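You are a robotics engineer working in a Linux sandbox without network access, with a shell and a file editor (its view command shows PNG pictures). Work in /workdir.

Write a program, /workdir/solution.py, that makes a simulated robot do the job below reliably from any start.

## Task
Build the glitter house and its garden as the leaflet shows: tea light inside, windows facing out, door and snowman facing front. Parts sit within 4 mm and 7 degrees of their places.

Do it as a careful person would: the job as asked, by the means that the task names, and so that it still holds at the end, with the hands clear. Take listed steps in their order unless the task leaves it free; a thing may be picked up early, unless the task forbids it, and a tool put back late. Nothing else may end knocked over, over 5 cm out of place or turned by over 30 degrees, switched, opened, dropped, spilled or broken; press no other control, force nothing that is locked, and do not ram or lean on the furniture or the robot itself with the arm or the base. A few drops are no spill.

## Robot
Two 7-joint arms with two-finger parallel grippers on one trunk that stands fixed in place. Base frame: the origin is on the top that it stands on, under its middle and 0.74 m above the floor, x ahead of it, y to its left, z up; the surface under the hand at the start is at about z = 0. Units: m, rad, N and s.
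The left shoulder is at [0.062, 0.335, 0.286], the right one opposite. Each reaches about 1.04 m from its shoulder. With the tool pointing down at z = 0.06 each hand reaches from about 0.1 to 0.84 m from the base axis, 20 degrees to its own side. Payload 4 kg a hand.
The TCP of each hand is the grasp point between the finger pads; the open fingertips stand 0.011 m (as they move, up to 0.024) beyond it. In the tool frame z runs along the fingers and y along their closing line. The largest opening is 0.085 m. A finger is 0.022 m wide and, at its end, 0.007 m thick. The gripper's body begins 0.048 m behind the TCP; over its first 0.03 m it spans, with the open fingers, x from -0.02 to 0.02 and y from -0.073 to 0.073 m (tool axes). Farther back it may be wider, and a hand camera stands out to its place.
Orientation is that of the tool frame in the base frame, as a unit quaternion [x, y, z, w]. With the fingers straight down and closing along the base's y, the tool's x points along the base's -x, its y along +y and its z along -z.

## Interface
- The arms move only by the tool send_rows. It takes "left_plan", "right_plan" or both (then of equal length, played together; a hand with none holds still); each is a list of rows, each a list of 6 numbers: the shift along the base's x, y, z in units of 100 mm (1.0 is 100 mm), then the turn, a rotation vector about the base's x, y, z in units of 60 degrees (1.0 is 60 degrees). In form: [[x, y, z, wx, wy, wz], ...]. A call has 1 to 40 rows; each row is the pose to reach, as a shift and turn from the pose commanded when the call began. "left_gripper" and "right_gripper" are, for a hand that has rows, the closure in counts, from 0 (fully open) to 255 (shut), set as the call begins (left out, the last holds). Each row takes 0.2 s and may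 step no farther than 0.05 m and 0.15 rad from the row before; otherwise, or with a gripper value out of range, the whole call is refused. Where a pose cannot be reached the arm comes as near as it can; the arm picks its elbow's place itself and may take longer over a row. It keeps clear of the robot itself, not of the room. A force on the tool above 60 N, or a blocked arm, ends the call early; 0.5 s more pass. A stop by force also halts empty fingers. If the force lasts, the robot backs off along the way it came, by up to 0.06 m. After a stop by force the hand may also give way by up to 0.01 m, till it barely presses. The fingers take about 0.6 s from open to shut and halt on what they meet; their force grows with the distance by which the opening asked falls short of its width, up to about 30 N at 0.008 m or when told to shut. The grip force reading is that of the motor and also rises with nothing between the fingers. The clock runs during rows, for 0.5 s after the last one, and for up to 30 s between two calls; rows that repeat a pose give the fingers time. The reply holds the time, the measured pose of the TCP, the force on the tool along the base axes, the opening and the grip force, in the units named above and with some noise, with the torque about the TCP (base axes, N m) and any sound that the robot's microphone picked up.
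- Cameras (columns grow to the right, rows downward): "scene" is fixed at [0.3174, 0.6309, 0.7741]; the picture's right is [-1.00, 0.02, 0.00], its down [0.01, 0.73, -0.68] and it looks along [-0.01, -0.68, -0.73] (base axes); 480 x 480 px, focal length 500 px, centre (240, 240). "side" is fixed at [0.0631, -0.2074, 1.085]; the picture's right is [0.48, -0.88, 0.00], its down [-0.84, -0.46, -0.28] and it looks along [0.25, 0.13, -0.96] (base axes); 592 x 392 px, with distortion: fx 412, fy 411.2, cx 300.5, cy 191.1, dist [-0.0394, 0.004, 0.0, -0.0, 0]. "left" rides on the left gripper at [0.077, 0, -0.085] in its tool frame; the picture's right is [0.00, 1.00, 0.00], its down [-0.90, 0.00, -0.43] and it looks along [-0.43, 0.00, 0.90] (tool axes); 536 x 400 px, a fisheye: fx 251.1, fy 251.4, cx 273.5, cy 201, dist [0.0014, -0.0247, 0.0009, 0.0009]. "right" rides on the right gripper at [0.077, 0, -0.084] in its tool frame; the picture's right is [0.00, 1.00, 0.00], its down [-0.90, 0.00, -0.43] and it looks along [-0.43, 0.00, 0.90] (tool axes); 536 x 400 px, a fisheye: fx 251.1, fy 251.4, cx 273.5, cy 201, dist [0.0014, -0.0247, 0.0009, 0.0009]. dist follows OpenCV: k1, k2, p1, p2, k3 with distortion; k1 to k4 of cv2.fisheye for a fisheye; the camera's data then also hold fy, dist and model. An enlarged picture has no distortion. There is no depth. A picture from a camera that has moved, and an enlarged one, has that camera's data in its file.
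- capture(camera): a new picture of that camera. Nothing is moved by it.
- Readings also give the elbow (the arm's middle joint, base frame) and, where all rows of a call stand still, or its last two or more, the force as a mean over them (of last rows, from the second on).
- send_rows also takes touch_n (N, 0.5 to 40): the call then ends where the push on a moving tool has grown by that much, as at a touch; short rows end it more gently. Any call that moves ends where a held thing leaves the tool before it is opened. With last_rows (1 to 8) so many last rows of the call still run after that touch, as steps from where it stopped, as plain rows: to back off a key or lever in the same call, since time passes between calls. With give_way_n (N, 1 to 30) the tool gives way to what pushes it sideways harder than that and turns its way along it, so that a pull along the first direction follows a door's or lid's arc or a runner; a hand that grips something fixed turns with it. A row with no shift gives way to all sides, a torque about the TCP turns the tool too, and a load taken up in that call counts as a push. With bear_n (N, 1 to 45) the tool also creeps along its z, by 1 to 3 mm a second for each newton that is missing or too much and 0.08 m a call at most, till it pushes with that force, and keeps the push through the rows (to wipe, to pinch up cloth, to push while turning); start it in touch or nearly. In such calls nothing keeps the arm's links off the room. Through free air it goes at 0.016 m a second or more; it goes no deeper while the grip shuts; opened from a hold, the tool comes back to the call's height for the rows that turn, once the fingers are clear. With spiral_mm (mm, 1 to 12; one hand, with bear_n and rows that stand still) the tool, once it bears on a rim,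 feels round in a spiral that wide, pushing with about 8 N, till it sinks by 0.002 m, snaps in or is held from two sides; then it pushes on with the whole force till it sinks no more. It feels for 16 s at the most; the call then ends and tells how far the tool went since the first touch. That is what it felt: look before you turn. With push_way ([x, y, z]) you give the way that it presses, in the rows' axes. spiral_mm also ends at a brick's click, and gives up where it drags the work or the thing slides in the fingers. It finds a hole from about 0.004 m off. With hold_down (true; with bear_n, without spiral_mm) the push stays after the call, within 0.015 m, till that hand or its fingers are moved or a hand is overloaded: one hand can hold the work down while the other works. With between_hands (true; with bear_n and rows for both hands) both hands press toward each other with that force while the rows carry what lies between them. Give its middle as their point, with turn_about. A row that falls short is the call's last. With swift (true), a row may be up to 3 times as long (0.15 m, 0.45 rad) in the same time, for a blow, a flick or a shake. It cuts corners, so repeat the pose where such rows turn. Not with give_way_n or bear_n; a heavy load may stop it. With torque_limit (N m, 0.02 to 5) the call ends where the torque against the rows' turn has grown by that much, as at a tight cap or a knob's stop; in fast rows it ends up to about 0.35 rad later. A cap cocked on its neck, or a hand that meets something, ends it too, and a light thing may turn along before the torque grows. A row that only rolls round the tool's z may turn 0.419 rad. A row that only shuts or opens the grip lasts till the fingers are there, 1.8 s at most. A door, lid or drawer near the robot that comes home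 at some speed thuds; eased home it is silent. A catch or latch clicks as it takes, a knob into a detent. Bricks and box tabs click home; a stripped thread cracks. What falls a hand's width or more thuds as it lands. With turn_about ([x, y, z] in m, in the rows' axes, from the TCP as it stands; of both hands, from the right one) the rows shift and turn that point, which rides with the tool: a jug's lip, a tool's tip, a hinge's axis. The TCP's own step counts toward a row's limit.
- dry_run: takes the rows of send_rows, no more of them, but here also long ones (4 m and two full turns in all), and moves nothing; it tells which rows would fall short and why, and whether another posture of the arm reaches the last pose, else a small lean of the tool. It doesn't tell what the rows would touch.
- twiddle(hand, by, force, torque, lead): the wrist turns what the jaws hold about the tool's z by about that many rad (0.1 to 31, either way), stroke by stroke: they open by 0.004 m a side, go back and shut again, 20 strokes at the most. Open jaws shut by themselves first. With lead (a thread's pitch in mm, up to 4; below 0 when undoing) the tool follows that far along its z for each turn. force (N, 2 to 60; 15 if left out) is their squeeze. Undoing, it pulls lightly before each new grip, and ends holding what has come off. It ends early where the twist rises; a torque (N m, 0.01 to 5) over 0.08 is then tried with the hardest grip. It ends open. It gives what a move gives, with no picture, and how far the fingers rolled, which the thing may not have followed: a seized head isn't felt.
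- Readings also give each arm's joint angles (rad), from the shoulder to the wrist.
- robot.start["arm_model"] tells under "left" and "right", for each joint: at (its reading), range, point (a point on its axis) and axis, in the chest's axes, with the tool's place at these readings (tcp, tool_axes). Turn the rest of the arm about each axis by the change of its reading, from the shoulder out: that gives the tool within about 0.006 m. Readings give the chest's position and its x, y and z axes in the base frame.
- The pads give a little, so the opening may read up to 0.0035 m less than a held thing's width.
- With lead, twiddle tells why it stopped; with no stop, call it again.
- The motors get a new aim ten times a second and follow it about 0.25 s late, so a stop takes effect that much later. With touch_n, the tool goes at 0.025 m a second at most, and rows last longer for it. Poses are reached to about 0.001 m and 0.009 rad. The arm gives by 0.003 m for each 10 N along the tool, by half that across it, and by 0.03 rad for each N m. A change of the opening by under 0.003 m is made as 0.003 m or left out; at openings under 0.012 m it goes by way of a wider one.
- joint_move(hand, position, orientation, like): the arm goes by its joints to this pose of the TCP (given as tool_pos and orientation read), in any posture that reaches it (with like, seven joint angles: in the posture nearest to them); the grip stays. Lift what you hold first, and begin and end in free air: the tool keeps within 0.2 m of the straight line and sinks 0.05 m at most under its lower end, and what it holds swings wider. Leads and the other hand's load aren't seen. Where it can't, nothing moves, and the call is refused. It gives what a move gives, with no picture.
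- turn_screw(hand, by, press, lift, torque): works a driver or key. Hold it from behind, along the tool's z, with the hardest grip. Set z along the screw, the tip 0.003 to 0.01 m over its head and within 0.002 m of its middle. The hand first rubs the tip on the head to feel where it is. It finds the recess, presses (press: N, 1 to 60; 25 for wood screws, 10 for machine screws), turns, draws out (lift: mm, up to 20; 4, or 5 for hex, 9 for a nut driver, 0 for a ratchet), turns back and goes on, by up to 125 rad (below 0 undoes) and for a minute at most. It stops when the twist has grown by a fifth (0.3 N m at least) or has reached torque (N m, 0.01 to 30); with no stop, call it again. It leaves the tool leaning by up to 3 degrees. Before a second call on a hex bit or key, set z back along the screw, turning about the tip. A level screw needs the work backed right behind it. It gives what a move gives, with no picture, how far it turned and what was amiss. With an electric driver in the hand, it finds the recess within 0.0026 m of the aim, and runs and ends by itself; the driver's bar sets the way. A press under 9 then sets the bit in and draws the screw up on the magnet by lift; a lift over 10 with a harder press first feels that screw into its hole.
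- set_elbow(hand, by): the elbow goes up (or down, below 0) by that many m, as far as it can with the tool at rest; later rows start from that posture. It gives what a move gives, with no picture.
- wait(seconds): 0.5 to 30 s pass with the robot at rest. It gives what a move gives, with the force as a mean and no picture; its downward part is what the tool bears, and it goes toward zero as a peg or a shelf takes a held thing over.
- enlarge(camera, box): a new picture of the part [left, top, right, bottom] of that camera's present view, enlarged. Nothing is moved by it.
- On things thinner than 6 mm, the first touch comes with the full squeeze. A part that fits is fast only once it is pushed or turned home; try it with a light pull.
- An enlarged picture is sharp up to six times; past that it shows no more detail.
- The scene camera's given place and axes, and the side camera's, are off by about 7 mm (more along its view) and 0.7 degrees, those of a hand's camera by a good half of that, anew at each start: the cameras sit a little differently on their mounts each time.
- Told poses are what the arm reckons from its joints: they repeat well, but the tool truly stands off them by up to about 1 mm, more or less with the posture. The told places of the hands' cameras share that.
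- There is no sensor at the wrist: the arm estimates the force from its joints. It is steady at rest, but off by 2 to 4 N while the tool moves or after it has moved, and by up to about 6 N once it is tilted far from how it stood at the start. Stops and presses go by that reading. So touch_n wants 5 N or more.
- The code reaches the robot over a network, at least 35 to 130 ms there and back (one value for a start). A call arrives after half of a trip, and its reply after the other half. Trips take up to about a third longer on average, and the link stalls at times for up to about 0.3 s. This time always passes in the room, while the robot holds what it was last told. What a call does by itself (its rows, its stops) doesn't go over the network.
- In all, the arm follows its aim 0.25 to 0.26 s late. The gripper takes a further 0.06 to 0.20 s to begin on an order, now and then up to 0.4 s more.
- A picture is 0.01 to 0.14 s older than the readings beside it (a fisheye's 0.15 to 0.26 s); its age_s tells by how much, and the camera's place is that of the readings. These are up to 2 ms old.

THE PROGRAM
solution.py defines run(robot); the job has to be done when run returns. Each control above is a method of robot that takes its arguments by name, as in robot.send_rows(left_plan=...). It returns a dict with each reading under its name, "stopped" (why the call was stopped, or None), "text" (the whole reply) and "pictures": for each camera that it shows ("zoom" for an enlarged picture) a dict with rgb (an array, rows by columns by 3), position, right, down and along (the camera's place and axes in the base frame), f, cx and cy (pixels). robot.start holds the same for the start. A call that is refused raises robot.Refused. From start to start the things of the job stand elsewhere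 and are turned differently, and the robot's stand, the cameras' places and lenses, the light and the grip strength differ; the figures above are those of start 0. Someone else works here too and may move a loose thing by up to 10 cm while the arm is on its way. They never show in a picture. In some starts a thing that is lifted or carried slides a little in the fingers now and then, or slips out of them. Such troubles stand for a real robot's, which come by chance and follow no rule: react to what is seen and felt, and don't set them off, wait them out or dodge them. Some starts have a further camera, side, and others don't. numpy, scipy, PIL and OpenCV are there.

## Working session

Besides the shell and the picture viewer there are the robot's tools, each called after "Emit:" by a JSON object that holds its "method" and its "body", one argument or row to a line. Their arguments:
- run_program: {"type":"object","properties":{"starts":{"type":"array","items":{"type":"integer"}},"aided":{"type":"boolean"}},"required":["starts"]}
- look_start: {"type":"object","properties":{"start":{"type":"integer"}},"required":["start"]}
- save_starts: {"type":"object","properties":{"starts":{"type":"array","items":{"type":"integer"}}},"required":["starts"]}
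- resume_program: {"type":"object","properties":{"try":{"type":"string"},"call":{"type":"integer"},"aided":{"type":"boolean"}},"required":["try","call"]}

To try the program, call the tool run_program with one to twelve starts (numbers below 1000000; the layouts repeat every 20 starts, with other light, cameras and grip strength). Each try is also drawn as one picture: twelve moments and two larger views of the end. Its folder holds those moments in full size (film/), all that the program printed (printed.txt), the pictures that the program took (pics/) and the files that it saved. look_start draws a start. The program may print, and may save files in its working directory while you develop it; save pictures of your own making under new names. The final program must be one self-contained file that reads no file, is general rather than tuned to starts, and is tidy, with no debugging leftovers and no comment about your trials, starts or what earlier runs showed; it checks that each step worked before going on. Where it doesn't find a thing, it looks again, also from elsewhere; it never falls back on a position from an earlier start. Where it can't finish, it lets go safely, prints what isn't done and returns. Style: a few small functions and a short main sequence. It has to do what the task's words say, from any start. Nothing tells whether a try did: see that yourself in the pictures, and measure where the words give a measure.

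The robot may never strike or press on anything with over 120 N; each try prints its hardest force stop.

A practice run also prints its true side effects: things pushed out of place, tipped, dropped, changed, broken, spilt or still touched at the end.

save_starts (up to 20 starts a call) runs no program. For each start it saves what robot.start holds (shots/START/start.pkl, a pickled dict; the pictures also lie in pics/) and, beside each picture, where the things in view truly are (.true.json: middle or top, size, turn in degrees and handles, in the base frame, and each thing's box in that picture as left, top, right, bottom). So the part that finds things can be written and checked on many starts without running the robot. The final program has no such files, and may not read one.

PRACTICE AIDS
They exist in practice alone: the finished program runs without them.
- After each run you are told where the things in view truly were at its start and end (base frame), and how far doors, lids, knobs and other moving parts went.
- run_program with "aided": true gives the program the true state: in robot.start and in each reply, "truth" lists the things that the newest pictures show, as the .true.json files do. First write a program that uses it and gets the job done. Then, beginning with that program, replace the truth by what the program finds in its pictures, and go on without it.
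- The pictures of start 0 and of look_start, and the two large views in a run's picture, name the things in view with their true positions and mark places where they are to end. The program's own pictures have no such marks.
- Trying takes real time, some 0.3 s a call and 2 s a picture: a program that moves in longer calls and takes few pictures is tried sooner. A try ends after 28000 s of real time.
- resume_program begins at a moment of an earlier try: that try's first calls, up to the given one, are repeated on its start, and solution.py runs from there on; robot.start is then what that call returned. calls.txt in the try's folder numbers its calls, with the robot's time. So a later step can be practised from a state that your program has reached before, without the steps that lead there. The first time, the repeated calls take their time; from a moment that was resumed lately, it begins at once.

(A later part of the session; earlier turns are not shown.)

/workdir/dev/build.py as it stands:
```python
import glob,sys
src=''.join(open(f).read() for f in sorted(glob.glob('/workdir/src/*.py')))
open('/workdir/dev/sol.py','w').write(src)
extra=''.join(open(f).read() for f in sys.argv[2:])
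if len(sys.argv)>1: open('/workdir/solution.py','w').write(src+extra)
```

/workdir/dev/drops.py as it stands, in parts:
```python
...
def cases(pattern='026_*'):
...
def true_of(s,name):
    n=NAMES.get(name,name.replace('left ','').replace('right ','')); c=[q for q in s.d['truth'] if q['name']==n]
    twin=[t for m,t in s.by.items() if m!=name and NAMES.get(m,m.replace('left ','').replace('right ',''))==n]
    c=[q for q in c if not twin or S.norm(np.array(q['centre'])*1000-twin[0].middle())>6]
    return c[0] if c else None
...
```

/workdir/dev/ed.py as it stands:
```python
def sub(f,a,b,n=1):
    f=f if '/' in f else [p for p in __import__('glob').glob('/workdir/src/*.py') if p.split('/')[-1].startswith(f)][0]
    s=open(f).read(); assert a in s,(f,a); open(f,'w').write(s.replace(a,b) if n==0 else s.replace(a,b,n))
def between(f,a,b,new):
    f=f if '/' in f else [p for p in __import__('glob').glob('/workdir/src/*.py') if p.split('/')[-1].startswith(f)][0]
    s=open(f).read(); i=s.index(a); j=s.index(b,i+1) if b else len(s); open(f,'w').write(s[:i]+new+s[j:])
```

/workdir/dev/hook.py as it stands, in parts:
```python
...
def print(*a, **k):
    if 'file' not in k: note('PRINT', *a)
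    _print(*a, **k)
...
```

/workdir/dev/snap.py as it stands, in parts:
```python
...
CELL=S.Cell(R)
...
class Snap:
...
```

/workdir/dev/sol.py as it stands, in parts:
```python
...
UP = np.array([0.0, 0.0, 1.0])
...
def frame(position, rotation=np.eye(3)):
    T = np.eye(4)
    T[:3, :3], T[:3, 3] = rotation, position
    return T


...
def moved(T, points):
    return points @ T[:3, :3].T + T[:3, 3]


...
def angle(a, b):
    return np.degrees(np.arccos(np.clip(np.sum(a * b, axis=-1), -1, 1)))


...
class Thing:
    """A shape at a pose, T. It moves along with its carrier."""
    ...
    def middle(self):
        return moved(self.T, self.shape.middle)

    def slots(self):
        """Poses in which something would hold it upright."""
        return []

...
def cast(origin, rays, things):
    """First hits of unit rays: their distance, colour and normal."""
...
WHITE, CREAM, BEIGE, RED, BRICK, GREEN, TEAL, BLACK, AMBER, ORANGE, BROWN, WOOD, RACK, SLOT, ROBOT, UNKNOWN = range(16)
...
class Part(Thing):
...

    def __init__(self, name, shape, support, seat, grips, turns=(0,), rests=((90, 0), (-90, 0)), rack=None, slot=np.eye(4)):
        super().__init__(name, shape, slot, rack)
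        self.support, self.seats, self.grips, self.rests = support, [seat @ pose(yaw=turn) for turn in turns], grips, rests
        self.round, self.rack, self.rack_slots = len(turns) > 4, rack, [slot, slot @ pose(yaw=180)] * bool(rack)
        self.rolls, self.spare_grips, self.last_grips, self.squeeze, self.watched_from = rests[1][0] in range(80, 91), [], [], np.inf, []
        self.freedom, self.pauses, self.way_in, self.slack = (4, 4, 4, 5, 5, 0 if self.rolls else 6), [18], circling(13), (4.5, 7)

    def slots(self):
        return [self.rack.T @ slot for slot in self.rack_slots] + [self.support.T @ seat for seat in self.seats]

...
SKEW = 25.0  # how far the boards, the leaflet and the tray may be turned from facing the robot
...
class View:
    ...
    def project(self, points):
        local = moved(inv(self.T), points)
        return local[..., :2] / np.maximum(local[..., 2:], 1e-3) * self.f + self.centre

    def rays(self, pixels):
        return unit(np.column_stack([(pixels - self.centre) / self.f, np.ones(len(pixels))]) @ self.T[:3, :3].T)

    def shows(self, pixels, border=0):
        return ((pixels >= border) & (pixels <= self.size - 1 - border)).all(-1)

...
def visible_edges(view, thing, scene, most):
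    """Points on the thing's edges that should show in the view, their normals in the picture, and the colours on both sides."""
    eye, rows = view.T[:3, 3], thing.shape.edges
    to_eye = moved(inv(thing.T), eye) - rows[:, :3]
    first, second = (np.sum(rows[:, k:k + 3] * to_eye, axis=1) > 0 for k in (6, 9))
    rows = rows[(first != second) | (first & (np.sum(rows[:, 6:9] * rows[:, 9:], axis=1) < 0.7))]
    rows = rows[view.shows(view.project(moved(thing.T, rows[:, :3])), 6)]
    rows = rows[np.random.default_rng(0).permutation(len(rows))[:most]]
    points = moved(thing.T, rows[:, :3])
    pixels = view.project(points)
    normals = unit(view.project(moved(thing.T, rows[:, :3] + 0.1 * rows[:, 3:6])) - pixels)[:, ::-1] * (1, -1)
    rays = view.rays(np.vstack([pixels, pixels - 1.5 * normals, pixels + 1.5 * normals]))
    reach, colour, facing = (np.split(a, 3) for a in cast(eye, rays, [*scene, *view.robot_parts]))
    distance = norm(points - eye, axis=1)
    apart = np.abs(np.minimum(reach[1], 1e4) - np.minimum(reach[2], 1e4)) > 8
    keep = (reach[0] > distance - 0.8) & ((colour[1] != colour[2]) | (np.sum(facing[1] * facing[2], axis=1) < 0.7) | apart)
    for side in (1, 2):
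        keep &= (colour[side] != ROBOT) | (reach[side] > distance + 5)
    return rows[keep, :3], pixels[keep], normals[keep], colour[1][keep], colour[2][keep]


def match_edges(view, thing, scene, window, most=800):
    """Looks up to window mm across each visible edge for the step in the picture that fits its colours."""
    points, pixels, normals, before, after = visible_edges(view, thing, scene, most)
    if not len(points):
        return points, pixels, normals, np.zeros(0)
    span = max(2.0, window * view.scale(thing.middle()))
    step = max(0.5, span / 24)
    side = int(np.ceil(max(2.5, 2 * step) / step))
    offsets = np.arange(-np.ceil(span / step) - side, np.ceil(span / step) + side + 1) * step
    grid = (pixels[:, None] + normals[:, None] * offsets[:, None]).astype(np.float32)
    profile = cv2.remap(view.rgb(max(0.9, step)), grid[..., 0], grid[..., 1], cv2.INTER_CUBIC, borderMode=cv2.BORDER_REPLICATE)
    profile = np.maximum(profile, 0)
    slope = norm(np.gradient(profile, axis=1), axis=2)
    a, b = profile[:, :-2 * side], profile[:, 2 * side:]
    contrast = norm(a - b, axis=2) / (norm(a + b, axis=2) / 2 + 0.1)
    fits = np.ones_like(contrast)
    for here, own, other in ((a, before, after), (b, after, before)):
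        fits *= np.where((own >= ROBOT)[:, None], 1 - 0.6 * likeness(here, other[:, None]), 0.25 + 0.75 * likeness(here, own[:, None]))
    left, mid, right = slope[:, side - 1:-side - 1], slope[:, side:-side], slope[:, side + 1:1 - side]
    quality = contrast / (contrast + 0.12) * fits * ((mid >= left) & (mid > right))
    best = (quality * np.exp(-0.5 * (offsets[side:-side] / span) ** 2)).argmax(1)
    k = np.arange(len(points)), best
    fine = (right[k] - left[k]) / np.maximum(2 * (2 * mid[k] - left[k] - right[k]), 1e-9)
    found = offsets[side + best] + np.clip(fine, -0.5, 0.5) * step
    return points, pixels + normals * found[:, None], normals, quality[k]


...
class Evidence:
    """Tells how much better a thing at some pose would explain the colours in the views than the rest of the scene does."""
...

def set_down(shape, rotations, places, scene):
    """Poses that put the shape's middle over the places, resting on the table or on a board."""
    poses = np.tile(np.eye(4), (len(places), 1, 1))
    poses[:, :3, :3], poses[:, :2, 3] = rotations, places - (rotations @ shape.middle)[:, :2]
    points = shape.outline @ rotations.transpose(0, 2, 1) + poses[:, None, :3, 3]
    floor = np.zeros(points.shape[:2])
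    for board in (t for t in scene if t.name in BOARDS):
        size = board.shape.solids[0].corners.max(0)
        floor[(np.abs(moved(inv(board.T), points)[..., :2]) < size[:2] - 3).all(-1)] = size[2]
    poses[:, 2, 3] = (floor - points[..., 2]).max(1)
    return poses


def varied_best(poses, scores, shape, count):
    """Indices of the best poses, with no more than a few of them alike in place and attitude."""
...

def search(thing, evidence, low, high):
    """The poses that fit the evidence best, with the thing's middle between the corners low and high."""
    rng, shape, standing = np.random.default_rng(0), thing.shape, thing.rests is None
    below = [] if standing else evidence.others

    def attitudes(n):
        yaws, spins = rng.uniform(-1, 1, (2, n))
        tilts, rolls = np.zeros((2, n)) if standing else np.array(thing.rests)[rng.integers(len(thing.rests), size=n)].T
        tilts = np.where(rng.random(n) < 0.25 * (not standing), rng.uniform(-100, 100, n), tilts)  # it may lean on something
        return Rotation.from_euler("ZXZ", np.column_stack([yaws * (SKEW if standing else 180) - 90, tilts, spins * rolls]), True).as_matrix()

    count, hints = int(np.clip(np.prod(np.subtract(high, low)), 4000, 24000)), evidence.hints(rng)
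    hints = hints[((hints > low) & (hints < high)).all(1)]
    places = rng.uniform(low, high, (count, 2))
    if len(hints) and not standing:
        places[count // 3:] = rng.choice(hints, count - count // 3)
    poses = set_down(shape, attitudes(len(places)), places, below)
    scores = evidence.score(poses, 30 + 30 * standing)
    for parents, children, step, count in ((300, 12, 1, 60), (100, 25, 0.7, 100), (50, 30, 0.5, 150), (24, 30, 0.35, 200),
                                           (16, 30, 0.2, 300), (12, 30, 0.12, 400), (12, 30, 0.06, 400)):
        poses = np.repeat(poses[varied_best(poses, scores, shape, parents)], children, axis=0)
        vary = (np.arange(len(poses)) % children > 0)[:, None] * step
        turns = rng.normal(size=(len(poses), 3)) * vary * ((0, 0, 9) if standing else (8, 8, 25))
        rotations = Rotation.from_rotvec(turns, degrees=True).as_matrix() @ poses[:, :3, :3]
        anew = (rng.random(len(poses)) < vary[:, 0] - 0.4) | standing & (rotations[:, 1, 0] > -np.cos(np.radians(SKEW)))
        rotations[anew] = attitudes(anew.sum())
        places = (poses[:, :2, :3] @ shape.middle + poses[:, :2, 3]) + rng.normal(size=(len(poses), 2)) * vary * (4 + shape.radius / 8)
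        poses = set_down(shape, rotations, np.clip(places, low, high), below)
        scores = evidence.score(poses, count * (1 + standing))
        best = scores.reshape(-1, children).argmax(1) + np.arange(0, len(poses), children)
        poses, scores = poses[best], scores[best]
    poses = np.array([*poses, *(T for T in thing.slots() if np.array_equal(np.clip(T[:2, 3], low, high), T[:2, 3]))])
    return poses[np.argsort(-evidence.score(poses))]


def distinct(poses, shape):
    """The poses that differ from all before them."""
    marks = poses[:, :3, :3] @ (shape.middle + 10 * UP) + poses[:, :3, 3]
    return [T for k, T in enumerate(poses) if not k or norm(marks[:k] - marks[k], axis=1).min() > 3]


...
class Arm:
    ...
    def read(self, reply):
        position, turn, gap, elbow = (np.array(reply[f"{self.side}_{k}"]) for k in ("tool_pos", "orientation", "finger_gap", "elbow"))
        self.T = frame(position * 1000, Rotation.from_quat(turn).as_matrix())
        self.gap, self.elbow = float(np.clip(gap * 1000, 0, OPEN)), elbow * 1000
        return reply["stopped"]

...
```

```bash
cd /workdir/dev; cp -r ../src /tmp/src_026; cat > _e.py <<'EOF'
from ed import *
sub('c','''    """Points on the thing's edges that should show in the view, their normals in the picture, and the colours on both sides."""''',
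'''    """Rows of the thing's edges that should show in the view, their pixels and normals there, and the colours on both sides."""''')
sub('c','return rows[keep, :3], pixels[keep]','return rows[keep], pixels[keep]')
sub('c','''    points, pixels, normals, before, after = visible_edges(view, thing, scene, most)
''','''    rows, pixels, normals, before, after = visible_edges(view, thing, scene, most)
    points = rows[:, :3]
''')
sub('c','''def set_down(''','''class EdgeEvidence(Evidence):
    """Also weighs the thing's edges against those in the views that the rest of the scene does not account for."""

    def __init__(self, thing, views, scene, ruled_out=()):
        super().__init__(thing, views, scene, ruled_out)
        turns, blank = Rotation.random(150, random_state=0).as_matrix(), copy.copy(views[0])
        blank.robot_parts = []
        copies = [Thing("", thing.shape, blank.T @ frame(350 * UP, R) @ frame(-self.middle)) for R in turns]
        rows = [visible_edges(blank, one, [one], 600)[0] for one in copies]
        self.sides, self.rows = -turns[:, 2], np.float32([np.resize(seen, (100, 12))[:, :6] for seen in rows])
        self.edge_maps = [self.study_edges(view) for view in views]

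    def study_edges(self, view):
        """For three tolerances and eight directions: how much nearer than by chance each second pixel is to an edge."""
        rgb = np.log(view.rgb(1.2)[::2, ::2] + 0.05)
        reach, colour, normal = cast(view.T[:3, 3], view.rays(np.argwhere(rgb[..., 0] < np.inf)[:, ::-1] * 2), self.others + view.robot_parts)
        model = np.column_stack([colour, normal, np.minimum(reach, 2000) / 20]).reshape(*rgb.shape[:2], -1)
        known = (cv2.morphologyEx(model, cv2.MORPH_GRADIENT, np.ones((3, 3))).max(2) > 0.6) | (model[..., 0] == ROBOT)
        du, dv = cv2.Sobel(rgb, -1, 1, 0), cv2.Sobel(rgb, -1, 0, 1)
        edges = (cv2.Canny(np.int16(500 * du), np.int16(500 * dv), 60, 110, L2gradient=True) > 0) & ~known
        across = np.angle(np.sum((du + 1j * dv) ** 2, axis=2))
        gaps = [cv2.distanceTransform(np.uint8(~edges | (np.cos(across - k * np.pi / 4) < 0.7)), cv2.DIST_L2, 3) for k in range(8)]
        nears = [(np.exp(-(gap / tolerance) ** 2), tolerance) for tolerance in (6, 3, 1.5) for gap in gaps]
        gains = np.float16([near - cv2.GaussianBlur(near, (0, 0), 2.5 * tolerance) - 0.15 for near, tolerance in nears])
        return np.where(known, np.maximum(gains, 0), gains).reshape(3, 8, *known.shape)

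    def score(self, poses, count=1000):
        R, origin = poses[:, :3, :3].transpose(0, 2, 1), poses[:, None, :3, 3]
        total, most = np.zeros((2, len(poses)))
        for (view, reach, _), gains in zip(self.maps, self.edge_maps):
            side = np.argmax(np.sum(R * (view.T[:3, 3] - origin - self.middle @ R[:, None][:, 0, None][:, 0])if False else R * (view.T[:3, 3] - origin), axis=2) @ self.sides.T, axis=1)
            rows = self.rows[side, :count // 3 + 10]
            points = rows[..., :3] @ R + origin
            pixels = view.project(points)
            n, m = np.nonzero(view.shows(pixels, 2))
            along = view.project(points + rows[..., 3:] @ R)[n, m] - pixels[n, m]
            way = np.round(np.arctan2(along[:, 0], -along[:, 1]) * 8 / np.pi).astype(int) % 8
            u, v = (pixels[n, m].T + 1).astype(int)
            free = (norm(points[n, m] - view.T[:3, 3], axis=1) < reach[v // 4 - (v // 4 >= len(reach)), u // 4 - (u // 4 >= reach.shape[1])] + 6) / rows.shape[1]
            total += np.bincount(n, free * gains[(count > 80) + (count > 250), way, v // 2, u // 2], len(poses))
            most += np.bincount(n, free, len(poses))
        return super().score(poses, count) + EW * total / np.sqrt(most + 0.6)


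EW = 1.5


def set_down(''')
sub('c','''np.sum(R * (view.T[:3, 3] - origin - self.middle @ R[:, None][:, 0, None][:, 0])if False else R * (view.T[:3, 3] - origin), axis=2) @ self.sides.T''','''(np.sum(R * (view.T[:3, 3] - origin), axis=2) - self.middle) @ self.sides.T''')
sub('c','''        tilts = np.where(rng.random(n) < 0.25 * (not standing), rng.uniform(-100, 100, n), tilts)  # it may lean on something
        return Rotation.from_euler("ZXZ", np.column_stack([yaws * (SKEW if standing else 180) - 90, tilts, spins * rolls]), True).as_matrix()
''','''        leaning = rng.random(n) < 0.25 * (not standing)
        tilts, rolls = np.where(leaning, rng.uniform(-130, 130, n), tilts), np.where(leaning & (spins > 0), 360, rolls)
        return Rotation.from_euler("ZXZ", np.column_stack([yaws * (SKEW if standing else 180) - 90, tilts, spins * rolls]), True).as_matrix()
''')
sub('b','rests=((90, 0), (-90, 0)), rack','rests=((90, 0), (-90, 0), (0, 0)), rack')
EOF
python3 _e.py; python3 build.py; cat > t_lost.py <<'EOF'
from drops import *
import time,os
from multiprocessing import Pool
def setup(c):
    run,k,name,res=c; s=Snap(run,k); t=s.by[name]; q=true_of(s,name)
    p=next(p for p in CELL.parts if p.name==name)
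    t.slots=lambda:[s.by[p.rack.name].T@x for x in p.rack_slots]+[s.by[p.support.name].T@x for x in p.seats]
    s.scene=[x for x in s.scene if S.norm(x.T[:2,3]-900)>1]
    return s,t,q
def off(t,T,q):
    mid=t.shape.middle*((0,0,1) if 'head' in t.name else 1)
    return S.norm(S.moved(T,mid)-np.array(q['centre'])*1000),abs(S.angle(T[:3,2],S.UP)-q['tilt'])
def one(c):
    s,t,q=setup(c); t0=time.time()
    if not q: return None
    near=t.middle()[:2]-140,t.middle()[:2]+140
    ev=(S.Evidence if 'OLD' in os.environ else S.EdgeEvidence)(t,s.views,s.scene)
    P=S.search(t,ev,*near); e=[off(t,T,q) for T in P]; good=[i for i,(d,a) in enumerate(e) if d<8 and a<15]
    sc=ev.score(np.array(P))
    return (good[0] if good else -1),f"{c[0][9:]} {c[1]} {c[2]} {c[3]} t{q['tilt']} rank {good[:1]} best {sc[0]:.2f} off {e[0][0]:.0f}/{e[0][1]:.0f} good {sc[good[0]] if good else 0:.2f} t{time.time()-t0:.0f}"
if __name__=='__main__':
    with Pool(2) as P: out=[r for r in P.map(one,cases(),1) if r]
    print(len(out),'first',sum(r==0 for r,_ in out),'among',sum(r>=0 for r,_ in out))
    if 'OLD' not in os.environ: print(*[t for r,t in out if r],sep='\n')
EOF
export OMP_NUM_THREADS=1 OPENBLAS_NUM_THREADS=1; time OLD=1 python3 t_lost.py; time python3 t_lost.py
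```

```text
55 first 31 among 36
55 first 41 among 42
102 25 back wall GRIP t76 rank [] best 0.41 off 16/8 good 0.00 t3
106 25 door wall SEE t82 rank [] best 0.23 off 214/68 good 0.00 t3
106 199 left fence SEE t90 rank [] best 0.07 off 92/18 good 0.00 t3
109 33 door wall SEE t98 rank [] best 0.15 off 304/11 good 0.00 t3
80 63 right green tree half SEE t9 rank [] best 0.18 off 82/55 good 0.00 t3
80 114 left fence SEE t79 rank [] best 0.11 off 131/51 good 0.00 t2
87 136 right fence SEE t123 rank [] best 0.25 off 143/111 good 0.00 t3
92 19 back wall ok t8 rank [] best 0.44 off 8/3 good 0.00 t3
92 29 door wall ok t8 rank [] best 0.15 off 9/0 good 0.00 t3
92 71 right green tree half ok t111 rank [] best 0.11 off 164/59 good 0.00 t3
96 17 back wall SEE t90 rank [] best 0.04 off 24/12 good 0.00 t3
96 31 door wall SEE t19 rank [] best 0.12 off 12/1 good 0.00 t3
96 49 right wall SEE t90 rank [] best 0.22 off 133/42 good 0.00 t3
96 184 right fence ok t8 rank [12] best 0.12 off 152/91 good -0.09 t3
real	0m37.354s
user	1m7.343s
sys	0m3.836s

real	1m16.103s
user	2m20.850s
sys	0m6.565s
```

```bash
cd /workdir/dev; cat > _e.py <<'EOF'
from ed import *
between('c','def search(','def distinct(','''def search(thing, evidence, low, high):
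    """The poses that fit the evidence best, with the thing's middle between the corners low and high."""
    rng, shape, standing = np.random.default_rng(0), thing.shape, thing.rests is None
    below, thorough = [] if standing else evidence.others, isinstance(evidence, EdgeEvidence)

    def attitudes(n):
        yaws, spins = rng.uniform(-1, 1, (2, n))
        tilts, rolls = np.zeros((2, n)) if standing else np.array(thing.rests)[rng.integers(len(thing.rests), size=n)].T
        leaning = rng.random(n) < 0.25 * (not standing)
        tilts, rolls = np.where(leaning, rng.uniform(-130, 130, n), tilts), np.where(leaning & (spins > 0), 360, rolls)
        return Rotation.from_euler("ZXZ", np.column_stack([yaws * (SKEW if standing else 180) - 90, tilts, spins * rolls]), True).as_matrix()

    def first_guesses():
        places = rng.uniform(low, high, (int(np.clip(np.prod(np.subtract(high, low)), 4000, 24000)), 2))
        if len(hints) and not standing:
            places[len(places) // 3:] = rng.choice(hints, len(places) - len(places) // 3)
        guesses = set_down(shape, attitudes(len(places)), places, below)
        return guesses, evidence.score(guesses, 30 + 30 * standing)

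    hints = evidence.hints(rng)
    hints = hints[((hints > low) & (hints < high)).all(1)]
    poses, scores = map(np.concatenate, zip(*(first_guesses() for _ in range(1 + 7 * thorough))))
    lifts = np.zeros(len(poses))  # it may rest on something else than a board, or have sunk into a slot
    for parents, children, step, count in ((300, 12, 1, 60), (100, 25, 0.7, 100), (50, 30, 0.5, 150), (24, 30, 0.35, 200),
                                           (16, 30, 0.2, 300), (12, 30, 0.12, 400), (12, 30, 0.06, 400)):
        chosen = np.repeat(varied_best(poses, scores, shape, parents * (1 + 5 * thorough)), children)
        poses, vary = poses[chosen], (np.arange(len(chosen)) % children > 0)[:, None] * step
        turns = rng.normal(size=(len(poses), 3)) * vary * ((0, 0, 9) if standing else (8, 8, 25))
        rotations = Rotation.from_rotvec(turns, degrees=True).as_matrix() @ poses[:, :3, :3]
        anew = (rng.random(len(poses)) < vary[:, 0] - 0.4) | standing & (rotations[:, 1, 0] > -np.cos(np.radians(SKEW)))
        rotations[anew] = attitudes(anew.sum())
        places = (poses[:, :2, :3] @ shape.middle + poses[:, :2, 3]) + rng.normal(size=(len(poses), 2)) * vary * (4 + shape.radius / 8)
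        poses = set_down(shape, rotations, np.clip(places, low, high), below)
        lifts = lifts[chosen] + rng.normal(size=len(poses)) * vary[:, 0] * 6 * (thorough and not standing)
        poses[:, 2, 3] += lifts
        scores = evidence.score(poses, count * (1 + standing)) - np.abs(lifts) / 300
        best = scores.reshape(-1, children).argmax(1) + np.arange(0, len(poses), children)
        poses, scores, lifts = poses[best], scores[best], lifts[best]
    poses = np.array([*poses, *(T for T in thing.slots() if np.array_equal(np.clip(T[:2, 3], low, high), T[:2, 3]))])
    return poses[np.argsort(-evidence.score(poses))]


''')
EOF
python3 _e.py; python3 build.py; python3 - <<'EOF'
s=open('t_lost.py').read()
s=s.replace("    sc=ev.score(np.array(P))\n","""    sc=ev.score(np.array(P)); txt=''
    if good[:1]!=[0]:
        c0=np.array(q['centre'][:2])*1000; Q=S.search(t,ev,c0-4,c0+4); txt=f" | near truth {ev.score(Q[:1])[0]:.2f} col {S.Evidence.score(ev,Q[:1])[0]:.2f} off {off(t,Q[0],q)[0]:.0f}/{off(t,Q[0],q)[1]:.0f} bestcol {S.Evidence.score(ev,P[:1])[0]:.2f}"
""").replace('t{time.time()-t0:.0f}"','t{time.time()-t0:.0f}"+txt')
open('t_lost.py','w').write(s)
EOF
export OMP_NUM_THREADS=1 OPENBLAS_NUM_THREADS=1; time python3 t_lost.py
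```

```text
55 first 44 among 49
102 25 back wall GRIP t76 rank [1] best 0.55 off 11/3 good 0.48 t19 | near truth 0.68 col 0.41 off 3/1 bestcol 0.32
106 25 door wall SEE t82 rank [] best 0.25 off 228/45 good 0.00 t19 | near truth 0.12 col -0.49 off 2/1 bestcol -0.01
106 199 left fence SEE t90 rank [] best 0.16 off 91/4 good 0.00 t18 | near truth 0.08 col 0.00 off 18/1 bestcol -0.08
109 33 door wall SEE t98 rank [] best 0.24 off 310/3 good 0.00 t18 | near truth 0.20 col -0.16 off 5/4 bestcol -0.00
113 23 back wall ok t8 rank [5] best 0.24 off 154/15 good 0.17 t18 | near truth 0.28 col -0.06 off 1/1 bestcol -0.01
113 89 right teal tree half ok t0 rank [2] best 0.56 off 9/20 good 0.51 t19 | near truth 0.66 col 0.42 off 1/0 bestcol 0.36
80 19 back wall SEE t2 rank [4] best 0.30 off 119/91 good 0.16 t18 | near truth 0.26 col -0.12 off 1/1 bestcol -0.08
80 114 left fence SEE t79 rank [] best 0.24 off 135/28 good 0.00 t18 | near truth 0.06 col 0.00 off 19/17 bestcol -0.02
87 136 right fence SEE t123 rank [] best 0.50 off 169/40 good 0.00 t19 | near truth 0.10 col -0.26 off 3/8 bestcol 0.00
92 71 right green tree half ok t111 rank [1] best 0.15 off 54/110 good 0.14 t19 | near truth 0.37 col 0.04 off 1/0 bestcol -0.16
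96 49 right wall SEE t90 rank [] best 0.34 off 114/38 good 0.00 t18 | near truth 0.12 col -0.36 off 1/0 bestcol 0.20
real	6m32.759s
user	11m55.443s
sys	0m44.245s
```

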